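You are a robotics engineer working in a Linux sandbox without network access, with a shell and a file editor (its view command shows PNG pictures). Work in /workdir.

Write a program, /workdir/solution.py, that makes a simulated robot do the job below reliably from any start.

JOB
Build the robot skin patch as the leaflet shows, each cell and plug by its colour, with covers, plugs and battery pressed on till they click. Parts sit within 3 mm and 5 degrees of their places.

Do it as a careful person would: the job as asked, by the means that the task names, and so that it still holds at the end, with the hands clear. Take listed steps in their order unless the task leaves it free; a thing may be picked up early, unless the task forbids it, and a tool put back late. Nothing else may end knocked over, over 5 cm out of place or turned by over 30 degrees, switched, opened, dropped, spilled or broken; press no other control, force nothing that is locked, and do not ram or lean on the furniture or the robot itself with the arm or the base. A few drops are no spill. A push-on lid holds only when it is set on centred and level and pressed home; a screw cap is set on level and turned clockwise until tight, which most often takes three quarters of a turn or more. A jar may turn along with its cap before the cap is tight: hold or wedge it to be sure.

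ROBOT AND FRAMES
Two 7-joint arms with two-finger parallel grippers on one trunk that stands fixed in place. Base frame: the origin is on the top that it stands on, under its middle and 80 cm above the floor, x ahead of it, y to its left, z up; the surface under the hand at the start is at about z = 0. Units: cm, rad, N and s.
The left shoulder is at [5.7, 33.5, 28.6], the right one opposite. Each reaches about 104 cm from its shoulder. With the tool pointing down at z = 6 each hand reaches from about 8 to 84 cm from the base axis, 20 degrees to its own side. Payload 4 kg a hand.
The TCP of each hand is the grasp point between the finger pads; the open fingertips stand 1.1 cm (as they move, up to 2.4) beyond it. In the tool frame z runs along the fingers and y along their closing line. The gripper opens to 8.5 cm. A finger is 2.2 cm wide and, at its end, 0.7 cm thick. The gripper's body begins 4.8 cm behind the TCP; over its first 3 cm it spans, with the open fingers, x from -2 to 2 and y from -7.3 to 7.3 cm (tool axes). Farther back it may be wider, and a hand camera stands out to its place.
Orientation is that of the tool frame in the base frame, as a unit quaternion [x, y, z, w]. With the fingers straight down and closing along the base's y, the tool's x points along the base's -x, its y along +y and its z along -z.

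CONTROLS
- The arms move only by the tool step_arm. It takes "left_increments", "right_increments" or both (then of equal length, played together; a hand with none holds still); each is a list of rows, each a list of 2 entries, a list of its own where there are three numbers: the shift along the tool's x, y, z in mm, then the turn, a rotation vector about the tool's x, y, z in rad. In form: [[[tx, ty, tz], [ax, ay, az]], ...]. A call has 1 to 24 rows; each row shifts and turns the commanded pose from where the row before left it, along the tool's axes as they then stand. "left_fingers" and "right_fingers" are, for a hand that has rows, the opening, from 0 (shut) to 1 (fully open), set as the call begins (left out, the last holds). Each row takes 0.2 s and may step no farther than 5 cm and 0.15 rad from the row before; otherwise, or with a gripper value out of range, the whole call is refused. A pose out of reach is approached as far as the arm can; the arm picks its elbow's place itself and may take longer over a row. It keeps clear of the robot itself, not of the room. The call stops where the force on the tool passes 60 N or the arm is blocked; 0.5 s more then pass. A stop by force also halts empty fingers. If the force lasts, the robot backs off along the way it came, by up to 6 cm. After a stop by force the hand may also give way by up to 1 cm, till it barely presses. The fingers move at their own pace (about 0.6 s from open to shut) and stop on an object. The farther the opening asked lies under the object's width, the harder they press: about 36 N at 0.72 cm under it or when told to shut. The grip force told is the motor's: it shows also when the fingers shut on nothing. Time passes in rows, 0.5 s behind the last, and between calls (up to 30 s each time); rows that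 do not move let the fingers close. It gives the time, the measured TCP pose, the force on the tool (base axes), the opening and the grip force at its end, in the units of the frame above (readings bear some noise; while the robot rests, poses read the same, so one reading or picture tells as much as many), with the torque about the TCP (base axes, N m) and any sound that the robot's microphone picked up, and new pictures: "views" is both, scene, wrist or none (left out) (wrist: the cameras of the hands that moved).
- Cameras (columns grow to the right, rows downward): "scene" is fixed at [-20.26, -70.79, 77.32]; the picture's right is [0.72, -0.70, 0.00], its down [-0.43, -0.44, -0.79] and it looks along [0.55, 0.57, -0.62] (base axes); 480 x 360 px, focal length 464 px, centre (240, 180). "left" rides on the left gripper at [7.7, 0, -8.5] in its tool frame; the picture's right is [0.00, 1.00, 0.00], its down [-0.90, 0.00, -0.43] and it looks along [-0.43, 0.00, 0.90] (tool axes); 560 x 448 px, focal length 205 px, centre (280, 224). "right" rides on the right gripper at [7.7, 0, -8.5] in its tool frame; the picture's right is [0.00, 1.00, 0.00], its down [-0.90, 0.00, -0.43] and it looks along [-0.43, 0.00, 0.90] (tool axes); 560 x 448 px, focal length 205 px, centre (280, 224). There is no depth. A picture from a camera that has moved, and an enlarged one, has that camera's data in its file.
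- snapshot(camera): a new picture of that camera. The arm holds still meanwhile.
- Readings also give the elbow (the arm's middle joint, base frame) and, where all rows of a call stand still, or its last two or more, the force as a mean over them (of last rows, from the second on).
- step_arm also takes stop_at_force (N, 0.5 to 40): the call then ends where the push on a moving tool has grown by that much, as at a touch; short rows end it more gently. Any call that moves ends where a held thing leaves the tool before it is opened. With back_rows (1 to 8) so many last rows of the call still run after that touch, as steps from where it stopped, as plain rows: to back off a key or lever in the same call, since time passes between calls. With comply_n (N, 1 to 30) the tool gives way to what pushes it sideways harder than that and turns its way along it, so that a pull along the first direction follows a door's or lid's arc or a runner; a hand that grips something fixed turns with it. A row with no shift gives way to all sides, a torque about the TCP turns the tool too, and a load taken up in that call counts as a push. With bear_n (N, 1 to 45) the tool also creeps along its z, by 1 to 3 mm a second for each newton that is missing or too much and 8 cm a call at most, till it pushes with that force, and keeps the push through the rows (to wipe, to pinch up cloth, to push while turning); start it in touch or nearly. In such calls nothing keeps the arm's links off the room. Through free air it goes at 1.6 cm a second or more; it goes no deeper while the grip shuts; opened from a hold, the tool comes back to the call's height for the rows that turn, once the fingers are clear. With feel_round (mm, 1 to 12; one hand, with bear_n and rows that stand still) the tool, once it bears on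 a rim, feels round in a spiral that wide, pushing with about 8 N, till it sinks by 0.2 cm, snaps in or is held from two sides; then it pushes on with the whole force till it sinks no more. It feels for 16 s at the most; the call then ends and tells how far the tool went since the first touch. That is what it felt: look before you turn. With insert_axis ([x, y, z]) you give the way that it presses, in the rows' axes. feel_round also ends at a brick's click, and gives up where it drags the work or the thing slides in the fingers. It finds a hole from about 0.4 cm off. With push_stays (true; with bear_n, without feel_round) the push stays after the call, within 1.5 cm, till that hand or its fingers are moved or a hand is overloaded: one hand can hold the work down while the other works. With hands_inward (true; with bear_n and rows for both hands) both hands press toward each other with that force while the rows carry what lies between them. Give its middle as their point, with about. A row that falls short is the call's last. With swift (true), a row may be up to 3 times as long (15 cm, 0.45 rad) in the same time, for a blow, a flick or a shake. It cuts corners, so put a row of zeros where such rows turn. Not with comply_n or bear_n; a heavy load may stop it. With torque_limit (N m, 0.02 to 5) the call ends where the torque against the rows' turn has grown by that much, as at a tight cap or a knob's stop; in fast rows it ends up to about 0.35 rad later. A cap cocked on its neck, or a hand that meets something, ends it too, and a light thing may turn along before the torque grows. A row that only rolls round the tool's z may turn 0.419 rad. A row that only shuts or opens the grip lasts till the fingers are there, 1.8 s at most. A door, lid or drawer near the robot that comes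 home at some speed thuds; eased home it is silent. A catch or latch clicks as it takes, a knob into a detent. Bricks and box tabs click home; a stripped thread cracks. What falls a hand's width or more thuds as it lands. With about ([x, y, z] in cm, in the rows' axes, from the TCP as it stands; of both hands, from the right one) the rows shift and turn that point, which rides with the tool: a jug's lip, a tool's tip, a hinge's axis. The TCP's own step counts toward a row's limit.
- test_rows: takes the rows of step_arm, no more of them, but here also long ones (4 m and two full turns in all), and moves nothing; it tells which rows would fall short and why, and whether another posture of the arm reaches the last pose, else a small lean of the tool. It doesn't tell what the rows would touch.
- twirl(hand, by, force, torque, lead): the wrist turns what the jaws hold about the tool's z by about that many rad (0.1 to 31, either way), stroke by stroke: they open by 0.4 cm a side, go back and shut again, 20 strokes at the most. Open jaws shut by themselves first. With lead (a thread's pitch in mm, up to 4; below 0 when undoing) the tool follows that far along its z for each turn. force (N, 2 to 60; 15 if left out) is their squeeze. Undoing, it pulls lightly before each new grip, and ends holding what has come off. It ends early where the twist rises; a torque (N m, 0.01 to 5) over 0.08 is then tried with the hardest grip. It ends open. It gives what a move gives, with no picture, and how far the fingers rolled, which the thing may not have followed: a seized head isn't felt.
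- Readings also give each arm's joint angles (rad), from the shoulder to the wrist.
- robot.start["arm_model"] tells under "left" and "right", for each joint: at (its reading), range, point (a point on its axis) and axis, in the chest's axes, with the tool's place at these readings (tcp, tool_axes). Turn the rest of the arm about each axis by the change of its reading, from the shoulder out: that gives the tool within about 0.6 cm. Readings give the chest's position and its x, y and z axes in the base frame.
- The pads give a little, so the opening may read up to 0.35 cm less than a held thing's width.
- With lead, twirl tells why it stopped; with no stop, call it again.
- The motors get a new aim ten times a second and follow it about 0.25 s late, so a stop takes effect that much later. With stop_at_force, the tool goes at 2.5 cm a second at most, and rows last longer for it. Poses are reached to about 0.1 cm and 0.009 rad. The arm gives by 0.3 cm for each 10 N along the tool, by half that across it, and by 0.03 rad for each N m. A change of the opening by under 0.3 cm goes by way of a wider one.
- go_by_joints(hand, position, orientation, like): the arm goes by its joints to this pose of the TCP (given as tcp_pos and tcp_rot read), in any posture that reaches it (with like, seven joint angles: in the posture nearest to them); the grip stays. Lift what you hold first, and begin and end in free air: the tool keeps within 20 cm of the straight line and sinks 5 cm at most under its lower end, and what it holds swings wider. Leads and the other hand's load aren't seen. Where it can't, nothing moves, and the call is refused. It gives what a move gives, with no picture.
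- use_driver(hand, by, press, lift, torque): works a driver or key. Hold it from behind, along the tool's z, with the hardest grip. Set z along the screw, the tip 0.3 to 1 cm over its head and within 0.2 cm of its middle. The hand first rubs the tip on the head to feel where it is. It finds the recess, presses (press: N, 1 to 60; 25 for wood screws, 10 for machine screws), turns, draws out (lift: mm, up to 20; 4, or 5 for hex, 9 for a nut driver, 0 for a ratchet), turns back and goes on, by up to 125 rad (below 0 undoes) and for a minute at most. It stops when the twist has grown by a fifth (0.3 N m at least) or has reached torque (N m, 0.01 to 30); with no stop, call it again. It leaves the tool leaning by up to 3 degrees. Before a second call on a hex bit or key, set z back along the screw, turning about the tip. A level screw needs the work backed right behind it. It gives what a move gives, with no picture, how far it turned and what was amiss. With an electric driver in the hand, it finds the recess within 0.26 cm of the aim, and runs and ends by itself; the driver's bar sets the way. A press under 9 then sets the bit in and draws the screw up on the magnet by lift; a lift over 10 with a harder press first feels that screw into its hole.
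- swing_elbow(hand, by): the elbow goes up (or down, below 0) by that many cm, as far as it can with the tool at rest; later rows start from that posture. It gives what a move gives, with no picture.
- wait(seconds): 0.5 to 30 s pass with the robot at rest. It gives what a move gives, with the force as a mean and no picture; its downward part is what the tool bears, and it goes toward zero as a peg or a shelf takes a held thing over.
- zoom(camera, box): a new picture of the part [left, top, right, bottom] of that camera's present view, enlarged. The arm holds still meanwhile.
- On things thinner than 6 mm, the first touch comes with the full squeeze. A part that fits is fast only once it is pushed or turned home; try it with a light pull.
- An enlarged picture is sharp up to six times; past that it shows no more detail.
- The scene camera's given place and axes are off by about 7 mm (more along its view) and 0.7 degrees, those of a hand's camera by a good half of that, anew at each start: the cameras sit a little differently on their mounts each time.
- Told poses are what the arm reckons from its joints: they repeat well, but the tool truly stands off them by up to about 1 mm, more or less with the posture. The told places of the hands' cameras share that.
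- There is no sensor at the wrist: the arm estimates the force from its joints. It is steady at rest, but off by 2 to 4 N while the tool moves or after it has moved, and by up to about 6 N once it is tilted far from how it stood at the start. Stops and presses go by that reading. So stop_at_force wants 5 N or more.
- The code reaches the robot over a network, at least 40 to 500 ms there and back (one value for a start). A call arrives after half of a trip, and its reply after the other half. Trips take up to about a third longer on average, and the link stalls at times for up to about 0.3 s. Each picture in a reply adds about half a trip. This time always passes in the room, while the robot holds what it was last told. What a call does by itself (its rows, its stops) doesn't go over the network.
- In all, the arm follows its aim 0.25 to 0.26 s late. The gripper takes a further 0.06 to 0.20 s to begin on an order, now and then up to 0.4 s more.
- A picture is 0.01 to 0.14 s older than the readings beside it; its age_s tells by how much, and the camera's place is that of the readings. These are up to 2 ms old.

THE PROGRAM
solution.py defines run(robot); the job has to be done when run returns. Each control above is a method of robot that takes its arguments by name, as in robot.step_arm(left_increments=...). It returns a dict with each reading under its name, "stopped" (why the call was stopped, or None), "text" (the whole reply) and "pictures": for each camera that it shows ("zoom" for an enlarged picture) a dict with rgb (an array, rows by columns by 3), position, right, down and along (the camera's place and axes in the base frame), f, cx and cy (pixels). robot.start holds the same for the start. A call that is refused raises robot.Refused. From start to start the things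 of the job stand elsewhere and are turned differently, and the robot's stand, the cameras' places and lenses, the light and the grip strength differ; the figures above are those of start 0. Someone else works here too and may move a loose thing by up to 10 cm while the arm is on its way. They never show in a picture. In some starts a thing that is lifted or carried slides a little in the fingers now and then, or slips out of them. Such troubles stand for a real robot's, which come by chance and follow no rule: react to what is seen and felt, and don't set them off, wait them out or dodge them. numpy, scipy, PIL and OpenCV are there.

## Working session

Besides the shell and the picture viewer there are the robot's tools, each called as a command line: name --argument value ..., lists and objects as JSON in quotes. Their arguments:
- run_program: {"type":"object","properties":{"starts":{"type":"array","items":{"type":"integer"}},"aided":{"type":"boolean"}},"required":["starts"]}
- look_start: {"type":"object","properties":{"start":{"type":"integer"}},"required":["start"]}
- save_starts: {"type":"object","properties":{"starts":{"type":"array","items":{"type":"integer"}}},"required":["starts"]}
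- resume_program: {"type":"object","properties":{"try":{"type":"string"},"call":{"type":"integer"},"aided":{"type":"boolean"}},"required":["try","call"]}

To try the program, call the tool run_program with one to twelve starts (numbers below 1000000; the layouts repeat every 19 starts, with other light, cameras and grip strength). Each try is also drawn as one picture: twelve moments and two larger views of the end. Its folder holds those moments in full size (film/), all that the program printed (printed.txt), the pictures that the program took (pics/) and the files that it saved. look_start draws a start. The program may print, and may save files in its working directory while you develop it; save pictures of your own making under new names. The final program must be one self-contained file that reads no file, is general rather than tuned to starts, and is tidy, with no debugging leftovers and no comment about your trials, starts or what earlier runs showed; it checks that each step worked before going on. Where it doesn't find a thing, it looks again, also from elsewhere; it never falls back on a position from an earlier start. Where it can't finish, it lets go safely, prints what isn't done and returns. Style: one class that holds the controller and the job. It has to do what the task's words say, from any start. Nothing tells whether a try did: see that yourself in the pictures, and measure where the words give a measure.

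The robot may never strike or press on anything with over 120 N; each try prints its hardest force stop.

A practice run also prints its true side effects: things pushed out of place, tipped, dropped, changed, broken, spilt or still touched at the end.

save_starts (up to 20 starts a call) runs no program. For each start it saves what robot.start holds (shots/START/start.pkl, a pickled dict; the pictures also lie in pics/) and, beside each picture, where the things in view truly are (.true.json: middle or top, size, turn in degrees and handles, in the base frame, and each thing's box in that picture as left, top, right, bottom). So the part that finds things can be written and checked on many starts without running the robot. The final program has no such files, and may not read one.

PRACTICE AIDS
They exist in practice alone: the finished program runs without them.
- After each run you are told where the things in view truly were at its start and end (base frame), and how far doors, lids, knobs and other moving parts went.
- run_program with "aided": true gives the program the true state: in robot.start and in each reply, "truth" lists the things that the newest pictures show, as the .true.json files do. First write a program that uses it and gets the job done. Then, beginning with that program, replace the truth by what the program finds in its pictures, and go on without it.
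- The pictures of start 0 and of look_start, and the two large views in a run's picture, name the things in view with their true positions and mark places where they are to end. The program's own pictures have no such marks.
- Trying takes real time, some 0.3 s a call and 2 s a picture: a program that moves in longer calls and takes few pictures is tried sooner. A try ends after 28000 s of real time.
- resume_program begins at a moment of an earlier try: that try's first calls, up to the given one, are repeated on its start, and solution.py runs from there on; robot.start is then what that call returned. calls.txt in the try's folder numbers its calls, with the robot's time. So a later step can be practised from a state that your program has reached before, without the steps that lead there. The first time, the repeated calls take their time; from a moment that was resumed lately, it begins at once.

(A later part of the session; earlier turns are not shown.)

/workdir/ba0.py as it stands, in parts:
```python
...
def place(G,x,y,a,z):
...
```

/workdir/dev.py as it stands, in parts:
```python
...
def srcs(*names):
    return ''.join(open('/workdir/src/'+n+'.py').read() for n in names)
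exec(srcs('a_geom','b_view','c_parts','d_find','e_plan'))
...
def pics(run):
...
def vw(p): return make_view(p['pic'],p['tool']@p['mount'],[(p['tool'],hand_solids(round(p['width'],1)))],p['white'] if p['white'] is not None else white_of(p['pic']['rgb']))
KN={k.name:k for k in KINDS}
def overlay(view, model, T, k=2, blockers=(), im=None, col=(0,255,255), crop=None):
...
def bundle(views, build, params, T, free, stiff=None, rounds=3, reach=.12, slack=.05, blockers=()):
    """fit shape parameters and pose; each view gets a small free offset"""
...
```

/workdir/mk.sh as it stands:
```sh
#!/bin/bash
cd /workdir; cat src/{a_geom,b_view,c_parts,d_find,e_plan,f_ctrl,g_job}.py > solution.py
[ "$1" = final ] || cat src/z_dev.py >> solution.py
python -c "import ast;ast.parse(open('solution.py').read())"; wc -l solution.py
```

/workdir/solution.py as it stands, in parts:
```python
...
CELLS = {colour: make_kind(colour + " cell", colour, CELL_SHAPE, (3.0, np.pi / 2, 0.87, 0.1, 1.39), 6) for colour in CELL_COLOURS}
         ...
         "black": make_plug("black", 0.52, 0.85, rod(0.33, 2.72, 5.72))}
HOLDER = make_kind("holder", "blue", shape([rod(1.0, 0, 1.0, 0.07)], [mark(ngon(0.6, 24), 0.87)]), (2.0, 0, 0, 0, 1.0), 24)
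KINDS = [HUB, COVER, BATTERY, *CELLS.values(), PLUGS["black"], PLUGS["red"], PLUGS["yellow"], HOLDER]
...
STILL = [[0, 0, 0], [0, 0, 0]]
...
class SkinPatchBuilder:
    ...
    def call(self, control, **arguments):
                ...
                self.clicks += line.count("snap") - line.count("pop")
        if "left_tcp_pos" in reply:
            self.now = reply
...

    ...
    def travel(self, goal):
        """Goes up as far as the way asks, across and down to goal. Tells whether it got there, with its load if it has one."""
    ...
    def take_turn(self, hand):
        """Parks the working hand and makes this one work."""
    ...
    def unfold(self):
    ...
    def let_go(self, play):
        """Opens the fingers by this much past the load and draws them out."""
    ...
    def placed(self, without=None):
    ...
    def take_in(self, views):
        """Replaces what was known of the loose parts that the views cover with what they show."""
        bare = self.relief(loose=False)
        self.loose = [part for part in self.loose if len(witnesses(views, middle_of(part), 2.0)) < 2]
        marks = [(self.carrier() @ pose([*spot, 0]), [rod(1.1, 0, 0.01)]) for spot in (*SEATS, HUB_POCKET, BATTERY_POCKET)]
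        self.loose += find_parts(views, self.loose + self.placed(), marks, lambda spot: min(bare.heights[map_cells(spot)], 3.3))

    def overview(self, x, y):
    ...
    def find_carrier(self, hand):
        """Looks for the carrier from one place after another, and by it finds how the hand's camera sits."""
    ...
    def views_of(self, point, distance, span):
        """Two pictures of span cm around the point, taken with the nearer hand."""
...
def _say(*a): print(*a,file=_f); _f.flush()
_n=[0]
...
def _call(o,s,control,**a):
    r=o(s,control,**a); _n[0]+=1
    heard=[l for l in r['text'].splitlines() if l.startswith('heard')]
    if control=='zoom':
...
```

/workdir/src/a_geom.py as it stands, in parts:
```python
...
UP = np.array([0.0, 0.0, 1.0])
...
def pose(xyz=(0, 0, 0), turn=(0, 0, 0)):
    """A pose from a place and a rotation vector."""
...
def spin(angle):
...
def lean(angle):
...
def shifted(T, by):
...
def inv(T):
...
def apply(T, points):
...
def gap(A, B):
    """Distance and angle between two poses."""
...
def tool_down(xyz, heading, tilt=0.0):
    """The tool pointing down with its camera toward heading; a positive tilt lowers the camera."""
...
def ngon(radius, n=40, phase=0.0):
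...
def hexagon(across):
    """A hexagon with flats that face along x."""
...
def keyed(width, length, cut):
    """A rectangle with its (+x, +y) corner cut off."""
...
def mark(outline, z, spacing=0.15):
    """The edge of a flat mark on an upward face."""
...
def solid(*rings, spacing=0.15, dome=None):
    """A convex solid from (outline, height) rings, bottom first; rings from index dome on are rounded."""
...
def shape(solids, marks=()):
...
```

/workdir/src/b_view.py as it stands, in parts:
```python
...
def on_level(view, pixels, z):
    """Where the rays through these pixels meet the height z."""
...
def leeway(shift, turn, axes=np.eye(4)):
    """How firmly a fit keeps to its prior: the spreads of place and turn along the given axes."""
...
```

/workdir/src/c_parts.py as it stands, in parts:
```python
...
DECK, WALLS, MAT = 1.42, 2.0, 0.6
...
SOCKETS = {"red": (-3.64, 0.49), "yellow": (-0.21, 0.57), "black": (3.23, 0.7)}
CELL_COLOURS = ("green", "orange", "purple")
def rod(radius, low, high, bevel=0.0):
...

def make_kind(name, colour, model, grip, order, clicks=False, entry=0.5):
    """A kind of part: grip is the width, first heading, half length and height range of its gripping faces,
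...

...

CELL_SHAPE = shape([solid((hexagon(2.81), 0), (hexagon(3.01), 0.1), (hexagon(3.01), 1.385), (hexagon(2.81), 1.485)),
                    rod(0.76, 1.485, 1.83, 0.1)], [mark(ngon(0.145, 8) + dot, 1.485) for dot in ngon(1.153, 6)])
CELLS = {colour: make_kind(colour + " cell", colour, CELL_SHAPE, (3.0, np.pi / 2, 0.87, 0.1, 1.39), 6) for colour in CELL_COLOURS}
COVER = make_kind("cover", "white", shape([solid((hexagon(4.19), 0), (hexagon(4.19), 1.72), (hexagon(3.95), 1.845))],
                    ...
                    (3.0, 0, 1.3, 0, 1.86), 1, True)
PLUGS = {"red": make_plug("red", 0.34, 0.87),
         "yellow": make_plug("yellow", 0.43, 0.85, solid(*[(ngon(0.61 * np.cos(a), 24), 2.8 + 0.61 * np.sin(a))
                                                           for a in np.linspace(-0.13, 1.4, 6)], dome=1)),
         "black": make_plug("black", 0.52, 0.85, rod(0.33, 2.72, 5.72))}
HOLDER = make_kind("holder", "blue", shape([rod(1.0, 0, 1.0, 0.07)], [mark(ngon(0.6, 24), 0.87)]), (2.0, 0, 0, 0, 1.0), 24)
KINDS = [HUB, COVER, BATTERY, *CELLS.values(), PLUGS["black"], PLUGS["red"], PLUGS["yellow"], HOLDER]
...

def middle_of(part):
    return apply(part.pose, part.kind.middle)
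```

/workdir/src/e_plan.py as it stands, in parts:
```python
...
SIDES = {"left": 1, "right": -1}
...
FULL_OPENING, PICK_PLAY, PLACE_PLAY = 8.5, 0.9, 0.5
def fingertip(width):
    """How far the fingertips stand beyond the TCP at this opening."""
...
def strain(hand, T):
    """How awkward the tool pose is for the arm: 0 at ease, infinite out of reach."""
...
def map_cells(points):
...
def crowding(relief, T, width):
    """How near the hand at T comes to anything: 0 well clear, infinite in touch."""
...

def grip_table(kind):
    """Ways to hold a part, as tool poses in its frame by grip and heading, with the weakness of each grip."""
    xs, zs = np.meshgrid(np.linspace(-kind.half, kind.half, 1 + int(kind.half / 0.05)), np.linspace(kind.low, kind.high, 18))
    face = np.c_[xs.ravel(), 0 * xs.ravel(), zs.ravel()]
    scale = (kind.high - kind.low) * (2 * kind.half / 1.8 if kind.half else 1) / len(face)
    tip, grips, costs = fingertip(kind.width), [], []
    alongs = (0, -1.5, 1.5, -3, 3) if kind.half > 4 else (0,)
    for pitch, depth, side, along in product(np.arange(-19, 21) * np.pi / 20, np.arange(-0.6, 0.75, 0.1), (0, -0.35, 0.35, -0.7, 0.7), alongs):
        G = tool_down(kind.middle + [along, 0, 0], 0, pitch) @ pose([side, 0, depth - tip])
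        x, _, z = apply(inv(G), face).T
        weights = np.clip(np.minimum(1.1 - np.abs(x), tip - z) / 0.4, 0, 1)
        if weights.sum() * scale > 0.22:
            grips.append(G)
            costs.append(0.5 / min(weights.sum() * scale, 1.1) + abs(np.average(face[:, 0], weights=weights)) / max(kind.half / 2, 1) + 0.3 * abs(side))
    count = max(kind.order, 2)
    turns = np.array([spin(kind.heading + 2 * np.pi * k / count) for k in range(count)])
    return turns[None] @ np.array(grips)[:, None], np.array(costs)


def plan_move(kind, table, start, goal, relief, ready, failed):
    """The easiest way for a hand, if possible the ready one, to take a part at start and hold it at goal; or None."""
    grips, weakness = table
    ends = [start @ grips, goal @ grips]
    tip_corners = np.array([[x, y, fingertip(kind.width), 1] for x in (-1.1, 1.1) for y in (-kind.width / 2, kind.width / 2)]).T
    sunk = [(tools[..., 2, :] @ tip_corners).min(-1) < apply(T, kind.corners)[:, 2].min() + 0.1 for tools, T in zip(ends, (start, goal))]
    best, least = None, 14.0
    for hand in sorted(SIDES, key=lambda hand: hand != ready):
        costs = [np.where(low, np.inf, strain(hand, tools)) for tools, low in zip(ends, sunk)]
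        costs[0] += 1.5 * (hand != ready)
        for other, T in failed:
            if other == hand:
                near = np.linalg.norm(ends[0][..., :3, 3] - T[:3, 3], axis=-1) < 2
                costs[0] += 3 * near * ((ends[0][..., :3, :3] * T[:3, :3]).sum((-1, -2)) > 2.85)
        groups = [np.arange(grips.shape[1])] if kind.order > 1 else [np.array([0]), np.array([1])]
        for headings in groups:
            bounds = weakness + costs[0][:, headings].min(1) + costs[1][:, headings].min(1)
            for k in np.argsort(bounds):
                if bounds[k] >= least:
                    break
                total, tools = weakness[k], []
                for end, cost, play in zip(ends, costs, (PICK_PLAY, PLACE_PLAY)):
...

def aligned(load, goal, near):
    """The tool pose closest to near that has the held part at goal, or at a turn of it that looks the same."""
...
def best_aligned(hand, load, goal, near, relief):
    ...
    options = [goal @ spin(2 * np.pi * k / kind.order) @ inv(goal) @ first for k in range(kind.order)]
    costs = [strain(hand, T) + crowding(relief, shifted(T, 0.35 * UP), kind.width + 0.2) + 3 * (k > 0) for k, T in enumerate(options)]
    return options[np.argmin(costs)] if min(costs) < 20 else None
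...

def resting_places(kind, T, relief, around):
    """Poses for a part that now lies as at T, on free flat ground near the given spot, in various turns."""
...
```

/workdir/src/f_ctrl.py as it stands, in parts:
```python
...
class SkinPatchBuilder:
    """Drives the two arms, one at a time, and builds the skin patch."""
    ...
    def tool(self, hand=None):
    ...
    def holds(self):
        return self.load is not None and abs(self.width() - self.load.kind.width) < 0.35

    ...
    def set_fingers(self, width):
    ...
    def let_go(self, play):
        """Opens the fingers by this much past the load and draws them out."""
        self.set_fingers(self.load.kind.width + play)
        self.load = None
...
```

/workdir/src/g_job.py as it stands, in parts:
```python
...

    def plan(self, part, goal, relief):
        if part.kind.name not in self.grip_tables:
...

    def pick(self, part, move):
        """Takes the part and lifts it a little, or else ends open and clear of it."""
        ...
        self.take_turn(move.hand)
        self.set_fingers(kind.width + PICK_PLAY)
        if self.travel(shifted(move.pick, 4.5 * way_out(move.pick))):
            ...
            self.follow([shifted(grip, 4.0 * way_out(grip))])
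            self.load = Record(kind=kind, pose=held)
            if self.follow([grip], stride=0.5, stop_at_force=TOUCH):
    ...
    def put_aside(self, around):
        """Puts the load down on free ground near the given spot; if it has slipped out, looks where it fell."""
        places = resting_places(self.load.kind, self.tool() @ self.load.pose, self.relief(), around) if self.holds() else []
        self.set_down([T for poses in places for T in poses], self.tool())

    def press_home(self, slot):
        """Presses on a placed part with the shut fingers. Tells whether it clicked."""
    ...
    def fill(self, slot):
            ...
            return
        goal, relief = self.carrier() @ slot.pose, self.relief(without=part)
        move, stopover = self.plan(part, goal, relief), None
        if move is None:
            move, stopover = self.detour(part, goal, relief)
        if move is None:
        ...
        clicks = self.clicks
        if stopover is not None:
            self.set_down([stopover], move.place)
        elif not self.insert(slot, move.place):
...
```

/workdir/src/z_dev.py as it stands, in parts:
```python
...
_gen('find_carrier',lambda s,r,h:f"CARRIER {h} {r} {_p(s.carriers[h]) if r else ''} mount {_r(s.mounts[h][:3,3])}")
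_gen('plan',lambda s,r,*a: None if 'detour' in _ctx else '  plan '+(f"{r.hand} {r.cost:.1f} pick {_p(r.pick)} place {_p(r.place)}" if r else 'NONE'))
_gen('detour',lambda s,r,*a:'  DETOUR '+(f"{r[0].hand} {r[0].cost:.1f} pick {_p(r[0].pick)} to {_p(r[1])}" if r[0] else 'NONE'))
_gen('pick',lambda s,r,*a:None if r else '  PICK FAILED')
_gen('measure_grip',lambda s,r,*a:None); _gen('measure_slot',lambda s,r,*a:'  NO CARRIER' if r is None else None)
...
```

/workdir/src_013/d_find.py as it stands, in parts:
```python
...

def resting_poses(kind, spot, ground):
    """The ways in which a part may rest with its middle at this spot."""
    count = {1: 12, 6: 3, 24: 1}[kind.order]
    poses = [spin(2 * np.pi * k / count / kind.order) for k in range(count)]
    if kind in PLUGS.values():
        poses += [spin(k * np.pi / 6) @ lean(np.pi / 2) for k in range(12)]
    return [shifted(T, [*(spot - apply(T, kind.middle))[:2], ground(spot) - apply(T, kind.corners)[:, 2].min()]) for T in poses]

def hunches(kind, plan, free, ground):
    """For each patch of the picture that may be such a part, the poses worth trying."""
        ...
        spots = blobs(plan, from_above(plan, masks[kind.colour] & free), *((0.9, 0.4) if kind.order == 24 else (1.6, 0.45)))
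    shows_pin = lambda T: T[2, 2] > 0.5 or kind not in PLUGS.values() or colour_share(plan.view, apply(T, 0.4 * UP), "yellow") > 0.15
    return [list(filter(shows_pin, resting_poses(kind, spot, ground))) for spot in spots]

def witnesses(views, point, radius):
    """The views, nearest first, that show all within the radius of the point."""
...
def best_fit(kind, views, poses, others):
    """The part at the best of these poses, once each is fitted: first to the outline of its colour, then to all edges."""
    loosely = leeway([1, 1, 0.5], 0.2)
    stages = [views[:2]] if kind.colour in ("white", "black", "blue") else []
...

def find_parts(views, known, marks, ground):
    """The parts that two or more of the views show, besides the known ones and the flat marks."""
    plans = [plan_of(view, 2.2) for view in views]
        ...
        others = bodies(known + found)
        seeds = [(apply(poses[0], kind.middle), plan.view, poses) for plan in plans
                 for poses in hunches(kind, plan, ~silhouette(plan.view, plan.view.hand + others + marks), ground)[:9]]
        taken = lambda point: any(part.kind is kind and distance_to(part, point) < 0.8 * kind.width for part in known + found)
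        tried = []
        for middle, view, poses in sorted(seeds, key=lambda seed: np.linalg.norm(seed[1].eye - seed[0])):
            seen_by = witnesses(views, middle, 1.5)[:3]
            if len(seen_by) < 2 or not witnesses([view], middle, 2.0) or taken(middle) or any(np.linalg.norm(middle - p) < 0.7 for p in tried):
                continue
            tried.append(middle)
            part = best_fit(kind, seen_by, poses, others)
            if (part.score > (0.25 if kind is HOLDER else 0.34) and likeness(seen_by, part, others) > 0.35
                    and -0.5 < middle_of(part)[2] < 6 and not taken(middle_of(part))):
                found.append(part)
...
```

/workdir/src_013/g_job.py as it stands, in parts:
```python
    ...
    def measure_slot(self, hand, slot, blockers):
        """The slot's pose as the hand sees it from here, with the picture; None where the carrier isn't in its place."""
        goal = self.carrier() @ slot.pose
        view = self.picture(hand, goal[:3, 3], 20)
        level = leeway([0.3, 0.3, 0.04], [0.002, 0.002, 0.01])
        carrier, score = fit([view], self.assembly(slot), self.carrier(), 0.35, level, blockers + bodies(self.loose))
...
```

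```bash
cd /workdir && cat > ed.py <<'E'
def sub(path, old, new, count=1):
    path='/workdir/src/'+path+'.py'; s=open(path).read(); assert s.count(old)>=1, (path, old); open(path,'w').write(s.replace(old,new,count))
def span(path, start, end, new):
    """replace from the line that starts with start up to (not including) the one that starts with end"""
    path='/workdir/src/'+path+'.py'; s=open(path).read(); a=s.index(start); b=s.index(end,a+1) if end else len(s)
    open(path,'w').write(s[:a]+new+s[b:])
E
python - <<'E'
from ed import *
span('c_parts','def make_kind(','CELL_SHAPE =','''def make_kind(name, colour, model, band, holds, order, clicks=False, entry=0.5):
    """A kind of part. The fingers take it within the band of heights by one of the holds: (width, heading, half length of the faces).
    order is the number of turns that leave it the same, and entry how far it sinks from first touch to home."""
    corners = np.vstack([s.corners for s in model.solids])
    return Record(name=name, colour=colour, model=model, corners=corners, band=band, holds=holds, order=order, clicks=clicks,
                  entry=entry, middle=np.mean(band) * UP, radius=np.linalg.norm(corners[:, :2], axis=1).max())


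def make_plug(colour, pin, radius, *top):
    tip = solid((ngon(pin - 0.1, 24), 0), (ngon(pin, 24), 0.1), (ngon(pin, 24), 1.0))
    model = shape([tip, rod(radius, 1.0, 2.72, 0.1), *top])
    return make_kind(colour + " plug", colour, model, (1.0, 2.62), [(1.7, 0, 0)], 24, True, 1.0)


''')
span('c_parts','CELLS = {','PLUGS = {','''CELLS = {colour: make_kind(colour + " cell", colour, CELL_SHAPE, (0.1, 1.39), [(3.0, np.pi / 2, 0.87), (3.4, 0, 0)], 6) for colour in CELL_COLOURS}
COVER = make_kind("cover", "white", shape([solid((hexagon(4.19), 0), (hexagon(4.19), 1.72), (hexagon(3.95), 1.845))],
                                          [mark(ngon(0.905, 30), 1.845)]), (0, 1.72), [(4.16, np.pi / 2, 1.2), (4.75, 0, 0)], 6, True, 1.5)
HUB = make_kind("hub", "white", shape([solid((keyed(4.0, 10.88, 0.9), 0), (keyed(4.0, 10.88, 0.9), 1.69))],
                                      [mark(ngon(r, 30) + [0, y], 1.69) for y, mouth in SOCKETS.values() for r in (1.265, mouth)]),
                (0, 1.69), [(4.0, np.pi / 2, 4.5)], 1)
BATTERY = make_kind("battery", "teal", shape([solid((keyed(4.43, 3.02, 0.9), 0), (keyed(4.43, 3.02, 0.9), 1.86))]),
                    (0, 1.86), [(3.0, 0, 1.3), (4.4, np.pi / 2, 0.6)], 1, True)
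''')
sub('c_parts','(2.0, 0, 0, 0, 1.0), 24)','(0, 1.0), [], 24)')
sub('c_parts','''def middle_of(part):''','''def rests(kind, level):
    """The turns in which a part may rest upright (level 1), on its side (0) or upside down (-1)."""
    if level == 0:
        return [spin(k * np.pi / 6) @ lean(np.pi / 2) @ spin(side * np.pi / 2) for k in range(12) for side in range(4 if kind.order == 1 else 1)]
    count = {1: 12, 6: 3, 24: 1}[kind.order]
    return [spin(2 * np.pi * k / count / kind.order) @ lean(np.arccos(level)) for k in range(count)]


def level_of(T):
    return round(T[2, 2] / 1.41)


def set_on(kind, turn, spot):
    """The pose of a part so turned that rests on the spot."""
    return shifted(turn, spot - np.r_[apply(turn, kind.middle)[:2], apply(turn, kind.corners)[:, 2].min()])


def middle_of(part):''')
span('d_find','def resting_poses(','def hunches(','''def resting_poses(kind, spot, ground):
    """The ways in which a part may rest with its middle at this spot."""
    return [set_on(kind, turn, np.r_[spot[:2], ground(spot)]) for level in ((1, 0) if kind in PLUGS.values() else (1,)) for turn in rests(kind, level)]


''')
span('d_find','    shows_pin =','def witnesses','''    return [resting_poses(kind, spot, ground) for spot in spots]


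''')
sub('d_find','0.8 * kind.width','1.4 * kind.radius')
span('e_plan','def grip_table(','def aligned(','''def grip_table(kind):
    """Ways to hold a part, as tool poses in its frame by grip and by turn of the part, with each grip's width and weakness."""
    (low, high), rows = kind.band, []
    for rank, (width, heading, half) in enumerate(kind.holds):
        xs, zs = np.meshgrid(np.linspace(-half, half, 1 + int(half / 0.05)), np.linspace(low, high, 18))
        face, tip = np.c_[xs.ravel(), 0 * xs.ravel(), zs.ravel()], fingertip(width)
        scale = (high - low) * (half / 0.9 if half else 1) / len(face)
        alongs = (0, -1.5, 1.5, -3, 3) if half > 4 else (0,)
        for pitch, depth, side, along in product(np.arange(-19, 21) * np.pi / 20, np.arange(-0.6, 0.75, 0.1), (0, -0.35, 0.35, -0.7, 0.7), alongs):
            G = tool_down(kind.middle + [along, 0, 0], 0, pitch) @ pose([side, 0, depth - tip])
            x, _, z = apply(inv(G), face).T
            weights = np.clip(np.minimum(1.1 - np.abs(x), tip - z) / 0.4, 0, 1)
            if weights.sum() * scale > 0.22:
                off_middle = abs(np.average(face[:, 0], weights=weights)) / max(half / 2, 1) + 0.3 * abs(side)
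                weakness = 0.5 / min(weights.sum() * scale, 1.1) + off_middle + 3 * rank
                rows += [(spin(heading + k * np.pi) @ G, width, weakness) for k in range(2 if kind.order == 1 else 1)]
    grips, widths, weakness = map(np.array, zip(*rows))
    turns = np.array([spin(2 * np.pi * k / kind.order) for k in range(kind.order)])
    return Record(grips=turns @ grips[:, None], widths=widths, weakness=weakness)


def plan_move(kind, table, start, goals, relief, ready, failed):
    """The easiest way for a hand, if possible the ready one, to take a part at start and hold it at one of the goals; or None."""
    def effort(hand, T, rows):
        tools, width = T @ table.grips[rows], table.widths[rows, None]
        lowest = tools[..., 2, 3] + fingertip(width) * tools[..., 2, 2] - 1.1 * np.abs(tools[..., 2, 0]) - width / 2 * np.abs(tools[..., 2, 1])
        usable = (lowest > apply(T, kind.corners)[:, 2].min() + 0.1) & (tools[..., 2, 2] < -0.3)
        costs = np.full(usable.shape, np.inf)
        costs[usable] = strain(hand, tools[usable]) if usable.any() else 0
        return costs

    def cheapest(costs, tool_at, width, limit):
        choice = None
        for index in np.argsort(costs):
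            if costs[index] >= limit:
                break
            cost = costs[index] + crowding(relief, tool_at(index), width)
            if cost < limit:
                limit, choice = cost, index
        return choice, limit

    best, least = None, 16.0
    for hand in sorted(SIDES, key=lambda hand: hand != ready):
        picking = effort(hand, start, slice(None)) + 1.5 * (hand != ready)
        for T in (inv(start) @ T for other, T in failed if other == hand):
            near = np.linalg.norm(table.grips[..., :3, 3] - T[:3, 3], axis=-1) < 2
            picking += 3 * near * ((table.grips[..., :3, :3] * T[:3, :3]).sum((-1, -2)) > 2.85)
        rows = np.flatnonzero(picking.min(1) < least)
        placing = np.hstack([effort(hand, goal, rows) for goal in goals])
        bounds = table.weakness[rows] + picking[rows].min(1) + placing.min(1)
        for k in np.argsort(bounds):
            if bounds[k] >= least:
                break
            grips, width, weakness = table.grips[rows[k]], table.widths[rows[k]], table.weakness[rows[k]]
            pick_at, place_at = lambda i: start @ grips[i], lambda i: goals[i // kind.order] @ grips[i % kind.order]
            first, spent = cheapest(weakness + picking[rows[k]], pick_at, width + PICK_PLAY, least - placing[k].min())
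            if first is None:
                continue
            second, spent = cheapest(spent + placing[k], place_at, width + PLACE_PLAY, least)
            if second is not None:
                least = spent
                best = Record(hand=hand, pick=pick_at(first), place=place_at(second), goal=goals[second // kind.order], width=width, cost=spent)
    return best


''')
sub('e_plan','kind.width + 0.2','load.width + 0.2')
span('e_plan','def resting_places(',None,'''def free_spots(kind, relief, around):
    """Up to three spots of flat ground near the given place with room for the part and the fingers."""
    reach, spots = np.linalg.norm(kind.corners - kind.middle, axis=1).max(), []
    discs = [np.vstack([ngon(r, 30) for r in np.arange(0, radius, 0.4)]) for radius in (reach + 0.8, reach + 3)]
    grid = [np.array([x, y]) for x in np.arange(18, relief.far - 5, 2.0) for y in np.arange(-56, 57, 2.0)]
    for spot in sorted(grid, key=lambda spot: np.linalg.norm(spot - around)):
        flat, margin = (relief.heights[map_cells(spot + disc)] for disc in discs)
        if len(spots) < 3 and flat.min() == margin.max() <= MAT + 0.01 and all(np.linalg.norm(spot - other[:2]) > 7 for other in spots):
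            spots.append(np.r_[spot, flat.min()])
    return spots
''')
sub('f_ctrl','self.load.kind.width) < 0.35','self.load.width) < 0.35')
sub('f_ctrl','self.load.kind.width + play','self.load.width + play')
span('g_job','    def plan(self','    def pick(self','''    def plan(self, kind, start, goals, relief):
        if kind.name not in self.grip_tables:
            self.grip_tables[kind.name] = grip_table(kind)
        return plan_move(kind, self.grip_tables[kind.name], start, goals, relief, self.hand, self.failed) if goals else None

    def next_move(self, part, goal):
        """The move that takes the part to goal; failing that, one that sets it down more upright, or else handier for such a move."""
        kind, relief = part.kind, self.relief(without=part)
        spots = free_spots(kind, relief, np.array([30.0, np.clip(middle_of(part)[1], -30, 30)]))
        stopovers = lambda level, spot: [set_on(kind, turn, spot) for turn in rests(kind, level)]

        def advance(T):
            move = self.plan(kind, T, [goal], relief)
            for spot in spots if level_of(T) < (0 if kind in PLUGS.values() else 1) else ():
                move = move or self.plan(kind, T, stopovers(level_of(T) + 1, spot), relief)
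            return move

        move = advance(part.pose)
        for spot in spots:
            if move is None:
                onward = [(advance(T), T) for T in stopovers(level_of(part.pose), spot)]
                costs = [(later.cost, T) for later, T in onward if later]
                move = self.plan(kind, part.pose, [T for cost, T in costs if cost < min(c for c, _ in costs) + 2], relief)
        return move

''')
sub('g_job','self.set_fingers(kind.width + PICK_PLAY)','self.set_fingers(move.width + PICK_PLAY)')
sub('g_job','Record(kind=kind, pose=held)','Record(kind=kind, pose=held, width=move.width)')
span('g_job','        places = resting_places(','    def press_home','''        kind, T = self.load.kind, self.tool() @ self.load.pose
        turns = sorted(rests(kind, level_of(T)), key=lambda turn: gap(turn, T)[1])
        self.set_down([set_on(kind, turn, spot) for spot in free_spots(kind, self.relief(), around) for turn in turns], self.tool())

''')
span('g_job','        goal, relief = self.carrier() @ slot.pose, self.relief(without=part)','        if move is None:\n            self.failed','''        goal = self.carrier() @ slot.pose
        move = self.next_move(part, goal)
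''')
sub('g_job','''        if stopover is not None:
            self.set_down([stopover], move.place)''','''        if move.goal is not goal:
            self.set_down([move.goal], move.place)''')
span('z_dev',"_gen('plan'","_gen('pick'",'''_gen('next_move',lambda s,r,part,goal:('  plan ' if r and r.goal is goal else '  DETOUR ')+(f"{r.hand} {r.cost:.1f} w{r.width} pick {_p(r.pick)} place {_p(r.place)} level {level_of(part.pose)}>{level_of(r.goal)}" if r else 'NONE'))
''')
E
sed -n '/def next_move/,/def pick/p' src/g_job.py | head -3; ./mk.sh; python lint.py | grep -v "in residuals"
cat > t11.py <<'E'
import sys,time
from dev import *
exec(srcs('f_ctrl','g_job'))
def builder(state,hand):
    b=SkinPatchBuilder.__new__(SkinPatchBuilder); b.hand=hand; b.carriers={hand:state['carrier']}; b.mats=state['mats']; b.failed=[]; b.grip_tables={}
    b.steps=[[Record(kind=KN[n],pose=T,filled=f) for n,T,f in state['slots']]]; b.loose=[Record(kind=KN[n],pose=T,score=s) for n,T,s in state['loose']]
    return b
if __name__=='__main__':
    P=pickle.load(open('runs/014_start9/pics.pkl','rb')); S=[p['state'] for p in P if 'state' in p]
    b=builder(S[5],'left'); rng=np.random.default_rng(int(sys.argv[1]))
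    for name in sys.argv[2:]:
        k=KN[name]; slot=[s for s in b.slots() if s.kind is k][-1]; goal=b.carrier()@slot.pose
        for level in (1,0,-1):
            spot=free_spots(k,b.relief(),rng.uniform([18,-45],[40,45]))[0]; R=rests(k,level)
            part=Record(kind=k,pose=set_on(k,spin(rng.uniform(0,7))@R[rng.integers(len(R))],spot),score=.5); out=[]
            for i in range(5):
                t=time.time(); m=b.next_move(part,goal)
                if not m: out.append(f'NONE({time.time()-t:.0f}s)'); break
                out.append(f"{m.hand[0]} c{m.cost:.1f} w{m.width} tilts {np.degrees(np.arccos(-m.pick[2,2])):.0f}/{np.degrees(np.arccos(-m.place[2,2])):.0f} >{level_of(m.goal)} ({time.time()-t:.0f}s)")
                if m.goal is goal: break
                part.pose=m.goal
            print(name,level,spot[:2],' | '.join(out),flush=True)
E
OMP_NUM_THREADS=1 python t11.py 0 "green cell" cover "red plug" & OMP_NUM_THREADS=1 python t11.py 1 battery "black plug"; wait
```

```text
    def next_move(self, part, goal):
        """The move that takes the part to goal; failing that, one that sets it down more upright, or else handier for such a move."""
        kind, relief = part.kind, self.relief(without=part)
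1454 solution.py
undefined table in effort
undefined kind in effort
undefined relief in cheapest
unused None in rearrange
undefined relief in advance
undefined self in advance
undefined stopovers in advance
undefined spots in advance
undefined goal in advance
undefined kind in advance
never used run
long lines 1 lines 1389
battery 1 [30. 40.] l c3.2 w3.0 tilts 0/0 >1 (0s)
green cell 1 [ 32. -40.] r c3.5 w3.0 tilts 0/0 >1 (1s)
battery 0 [ 28. -50.] r c7.7 w4.4 tilts 45/45 >1 (0s) | r c2.5 w3.0 tilts 9/9 >1 (0s)
green cell 0 [34. 40.] r c8.1 w3.4 tilts 54/36 >1 (0s) | l c2.3 w3.0 tilts 0/0 >1 (0s)
green cell -1 [18. 14.] r c7.3 w3.4 tilts 36/54 >0 (0s) | l c3.0 w3.0 tilts 35/35 >0 (1s) | r c8.4 w3.4 tilts 36/54 >1 (0s) | l c2.6 w3.0 tilts 9/9 >1 (0s)
cover 1 [30. 40.] l c1.1 w4.16 tilts 9/9 >1 (0s)
cover 0 [ 34. -48.] r c8.0 w4.16 tilts 39/63 >1 (0s)
battery -1 [32. 38.] r c4.8 w3.0 tilts 45/45 >0 (0s) | l c1.0 w3.0 tilts 18/18 >0 (2s) | r c5.7 w3.0 tilts 54/36 >1 (0s)
cover -1 [ 30. -48.] l c4.4 w4.16 tilts 54/46 >0 (0s) | r c8.2 w4.16 tilts 39/63 >1 (0s)
black plug 1 [ 30. -50.] r c2.0 w1.7 tilts 9/9 >1 (0s)
black plug 0 [32. 40.] l c2.9 w1.7 tilts 36/54 >1 (0s)
red plug 1 [18. 14.] l c0.6 w1.7 tilts 18/18 >1 (0s)
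red plug 0 [18. 14.] l c3.6 w1.7 tilts 36/54 >1 (0s)
black plug -1 [ 30. -50.] l c3.7 w1.7 tilts 45/45 >0 (0s) | r c2.2 w1.7 tilts 9/9 >0 (0s) | l c3.4 w1.7 tilts 54/36 >1 (0s)
red plug -1 [18. 14.] r c5.3 w1.7 tilts 63/27 >0 (0s) | l c1.2 w1.7 tilts 15/15 >0 (0s) | r c5.1 w1.7 tilts 36/54 >1 (0s)
```

```bash
cd /workdir && cat > t12.py <<'E'
from dev import *
P=pics('014_start12'); V=[vw(P[i]) for i in (129,130)]
build=lambda R,r,h: shape([rod(R,0,h)],[mark(ngon(r,24),h)])
ims=[np.clip(255*(v.tones/255.)**.7,0,255).astype(np.uint8) for v in V]
for px,R in (((195,323),.66),((386,348),.76)):
    c=on_level(V[0],px,1.5); T=pose([*c[:2],.6])
    T,s=fit(V,build(R,R-.3,.9),T,.5,leeway([1,1,.02],.001))
    p,T,off=bundle(V,build,dict(R=R,r=R-.3,h=.9),T,['R','r','h']); print({k:round(x,2) for k,x in p.items()},np.round(T[:3,3],2),round(s,2),round(fit(V,build(**p),T,.1,leeway(.1,.01))[1],2))
    for v,im in zip(V,ims): overlay(v,build(**p),T,1,im=im)
sheet([im[220:420,100:560] for im in ims],2,'v.png',1.4)
E
python t12.py
```

```text
{'R': np.float64(0.79), 'r': np.float64(0.43), 'h': np.float64(0.82)} [24.03 38.5   0.54] 0.42 0.69
{'R': np.float64(0.91), 'r': np.float64(0.53), 'h': np.float64(0.83)} [24.08 31.51  0.58] 0.37 0.61
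```

View /workdir/v.png

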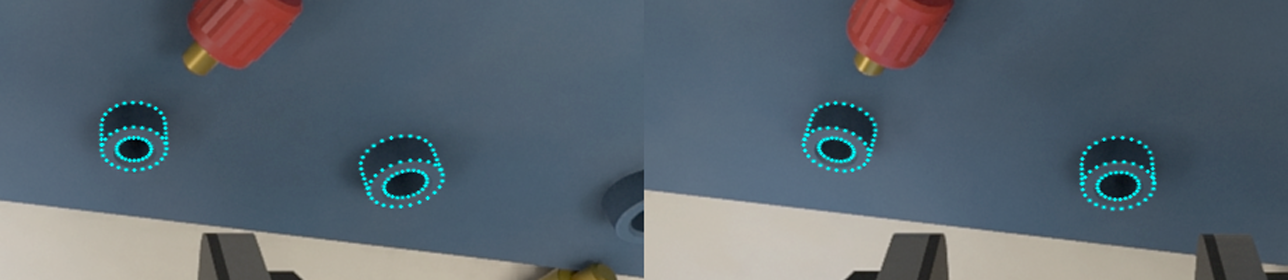

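```bash
cd /workdir && python - <<'E'
from ed import *
span('c_parts','HOLDER = ','KINDS =','''HOLDER = make_kind("holder", "blue", shape([rod(0.9, 0, 0.84)], [mark(ngon(0.53, 24), 0.84)]), (0, 0.84), [], 24)
''')
sub('d_find','    loosely = leeway([1, 1, 0.5], 0.2)','    loosely = leeway([1, 1, 0.03], 0.005) if kind is HOLDER else leeway([1, 1, 0.5], 0.2)')
sub('d_find','''def find_parts(views, known, marks, ground):
    """The parts that two or more of the views show, besides the known ones and the flat marks."""''','''def find_parts(views, known, expected, marks, ground):
    """The parts that two or more of the views show, besides the known ones and the flat marks; expected parts are tried first."""''')
span('d_find','        seeds = [(apply','            tried.append','''        seeds = [(apply(poses[0], kind.middle), plan.view, poses) for plan in plans
                 for poses in hunches(kind, plan, ~silhouette(plan.view, plan.view.hand + others + marks), ground)[:9]]
        seeds.sort(key=lambda seed: np.linalg.norm(seed[1].eye - seed[0]))
        seeds = ([(middle_of(part), [part.pose] + resting_poses(kind, middle_of(part), ground)) for part in expected if part.kind is kind]
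                 + [(middle, poses) for middle, view, poses in seeds if witnesses([view], middle, 2.0)])
        taken = lambda point: any(part.kind is kind and distance_to(part, point) < 1.4 * kind.radius for part in known + found)
        tried = []
        for middle, poses in seeds:
            seen_by = witnesses(views, middle, 1.5)[:3]
            if len(seen_by) < 2 or taken(middle) or any(np.linalg.norm(middle - p) < 0.7 for p in tried):
                continue
''')
sub('g_job','''        self.loose = [part for part in self.loose if len(witnesses(views, middle_of(part), 2.0)) < 2]
''','''        in_view = lambda part: len(witnesses(views, middle_of(part), max(part.kind.radius - 1, 2))) > 1
        expected, self.loose = list(filter(in_view, self.loose)), [part for part in self.loose if not in_view(part)]
''')
sub('g_job','self.placed(), marks,','self.placed(), expected, marks,')
sub('z_dev',"    r=o(s,control,**a); _n[0]+=1\n","    if time.time()-_T0>2700: raise RuntimeError('dev time cap')\n    r=o(s,control,**a); _n[0]+=1\n")
E
sed -n '/^def find_parts/,/^def find_mats/p' src/d_find.py
cat > src/exp4.py <<'E'

_EXP=[[47.82,25.8]]+@@
def _experiment(robot):
    b=SkinPatchBuilder(robot); b.unfold()
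    for hand in ("right","left"):
        b.find_carrier(hand); b.survey(hand,28,0)
    done=[]
    def fresh(kind):
        c=[p for p in b.loose if p.kind is kind and not any(p is q for q in done)]
        spot=middle_of(min(c,key=lambda p:middle_of(p)[0])); old=b.loose
        b.take_in(b.views_of(spot,9,2*kind.radius+11))
        part=min((p for p in b.loose if p.kind is kind),key=lambda p:distance_to(p,spot))
        b.loose=[p for p in old if not(p.kind is kind and distance_to(p,spot)<1)]+[part]
        return part
    def turn(kind,levels,around):
        _say('== turn',kind.name,levels); part=fresh(kind)
        for level in levels:
            relief=b.relief(without=part)
            for spot in free_spots(kind,relief,np.array(around,float)):
                move=b.plan(kind,part.pose,[set_on(kind,R,spot) for R in rests(kind,level)],relief)
                if move: break
            if not move: _say('NONE'); return
            _say(f"  plan {move.hand} {move.cost:.1f} w{move.width} pick {_p(move.pick)} place {_p(move.place)}")
            part.score=0.3
            if not b.pick(part,move): return
            b.set_down([move.goal],move.place); part=b.loose[-1]
        done.append(part); _ctx.append('close '+kind.name); b.views_of(middle_of(part),9,2*kind.radius+11); _pics[-1]['believed']=(kind.name,part.pose); _ctx.pop()
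    def drop(kind,xy,tilt):
        _say('== drop',kind.name); part=fresh(kind); relief=b.relief(without=part)
        goals=[pose([*apply(b.carrier(),[*xy,0])[:2],7])@spin(k*np.pi/4)@lean(tilt)@spin(np.pi/2) for k in range(8)]
        move=b.plan(kind,part.pose,goals,relief)
        if move and b.pick(part,move):
            b.travel(move.place); b.let_go(2); spot=move.goal[:3,3]*[1,1,0]+1.5*UP
            _ctx.append('around '+kind.name); b.views_of(spot,20,34); _ctx.pop(); _ctx.append('close '+kind.name); b.views_of(spot,12,20); _ctx.pop()
    y=b.carrier()[1,3]
    turn(CELLS['green'],[0],(30,y+52)); turn(CELLS['orange'],[0,-1],(20,y+45)); turn(CELLS['purple'],[0],(18,y+18))
    turn(COVER,[0],(34,y-56)); turn(COVER,[0],(26,y-28)); turn(COVER,[0,-1],(22,y-56)); turn(COVER,[0,-1],(30,y-28)); turn(BATTERY,[0,-1],(22,y-38))
    drop(CELLS['green'],(-7,2),1.0); drop(COVER,(0,-3),1.0)
    _ctx.append('final')
    for hand in ('right','left'):
        b.take_turn(hand)
        for yy in 14*np.arange(5): b.overview(28,yy*SIDES[hand])
    _pics[-1]['final']=dict(carrier=b.carrier(),mats=b.mats,loose=[(p.kind.name,p.pose,p.score) for p in b.loose])
    b.take_turn(None); robot.step_arm(left_increments=[STILL],right_increments=[STILL],views='both')
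_normal=_run
def _run(robot):
    (_experiment if any(np.allclose(robot.start['left_tcp_pos'][:2],p,atol=.1) for p in _EXP) else _normal)(robot)
E
./mk.sh; python - <<'E'
from tools import *
s=open('src/exp4.py').read().replace('@@',str([load(i)['left_tcp_pos'][:2] for i in (9,14)]))
open('solution.py','a').write(s); print(s[:80]); print([load(i)['left_tcp_pos'][:2] for i in range(19)])
E
python -c "import ast;ast.parse(open('solution.py').read())"; python lint.py | grep -E "arity|attr|never"; cat > t13.py <<'E'
from t11 import *
P=pics('014_start12'); S=[i for i,p in enumerate(P) if 'state' in p]
for i in S[:2]+[130]:
    st=P[i]['state']; b=builder({**st,'loose':st['old']},P[i]['hand']); t=time.time(); old=list(b.loose)
    b.take_in([vw(p) for p in P[i-st['n']+1:i+1]])
    print(i,round(time.time()-t,1),'; '.join(f"{p.kind.name} {np.round(middle_of(p),1)} t{np.degrees(np.arccos(p.pose[2,2])):.0f} s{p.score:.2f}" for p in b.loose if not any(p is q for q in old)))
E
OMP_NUM_THREADS=1 python t13.py
```

```text
def find_parts(views, known, expected, marks, ground):
    """The parts that two or more of the views show, besides the known ones and the flat marks; expected parts are tried first."""
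    plans = [plan_of(view, 2.2) for view in views]
    found = []
    for kind in KINDS:
        others = bodies(known + found)
        seeds = [(apply(poses[0], kind.middle), plan.view, poses) for plan in plans
                 for poses in hunches(kind, plan, ~silhouette(plan.view, plan.view.hand + others + marks), ground)[:9]]
        seeds.sort(key=lambda seed: np.linalg.norm(seed[1].eye - seed[0]))
        seeds = ([(middle_of(part), [part.pose] + resting_poses(kind, middle_of(part), ground)) for part in expected if part.kind is kind]
                 + [(middle, poses) for middle, view, poses in seeds if witnesses([view], middle, 2.0)])
        taken = lambda point: any(part.kind is kind and distance_to(part, point) < 1.4 * kind.radius for part in known + found)
        tried = []
        for middle, poses in seeds:
            seen_by = witnesses(views, middle, 1.5)[:3]
            if len(seen_by) < 2 or taken(middle) or any(np.linalg.norm(middle - p) < 0.7 for p in tried):
                continue
            tried.append(middle)
            part = best_fit(kind, seen_by, poses, others)
            if (part.score > (0.25 if kind is HOLDER else 0.34) and likeness(seen_by, part, others) > 0.35
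                    and -0.5 < middle_of(part)[2] < 6 and not taken(middle_of(part))):
                found.append(part)
    return found


def find_mats(views):
1459 solution.py

_EXP=[[47.82,25.8]]+[[42.64, 17.24], [36.19, 10.33]]
def _experiment(robot):
  
[[47.82, 25.8], [42.34, 17.93], [44.75, 10.46], [37.21, -5.5], [45.5, 6.61], [53.86, 7.25], [47.33, 26.67], [49.36, 22.71], [41.35, 20.21], [42.64, 17.24], [37.61, -0.89], [45.12, 9.01], [40.4, 22.05], [44.82, 10.26], [36.19, 10.33], [42.32, 17.8], [48.72, 23.97], [45.57, 29.7], [39.94, 22.76]]
never used run
8 12.9 hub [ 20.8 -20.    1.5] t1 s0.53; cover [ 38.1 -17.9   1.5] t2 s0.43; cover [ 32.3 -25.8   1.5] t2 s0.50; cover [ 38.2 -24.8   1.5] t1 s0.45; cover [ 30.6 -17.9   1.5] t5 s0.45; cover [ 30.6 -31.9   1.5] t6 s0.47; cover [ 39.9 -32.3   1.5] t2 s0.40; cover [ 38.1 -50.7   0.7] t3 s0.45; battery [ 27.9 -38.9   1.8] t1 s0.51
17 14.1 green cell [32.9 40.4  1.2] t3 s0.50; green cell [31.3 28.1  1.3] t1 s0.48; green cell [41.2 29.1  1.3] t2 s0.49; orange cell [35.4 22.8  1.3] t2 s0.45; orange cell [41.9 43.7  1.2] t22 s0.53; purple cell [31.2 34.9  1.2] t2 s0.49; purple cell [41.3 35.9  1.3] t1 s0.51; black plug [28.9 16.1  1.7] t1 s0.49; red plug [28.5 37.2  1.4] t88 s0.51; yellow plug [19.5 24.2  0.8] t97 s0.50; holder [24.2 24.5  1. ] t0 s0.46; holder [24.4 31.3  1. ] t0 s0.37; holder [24.3 38.6  1. ] t0 s0.35
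130 0.8 red plug [28.4 37.2  1.4] t90 s0.61
```

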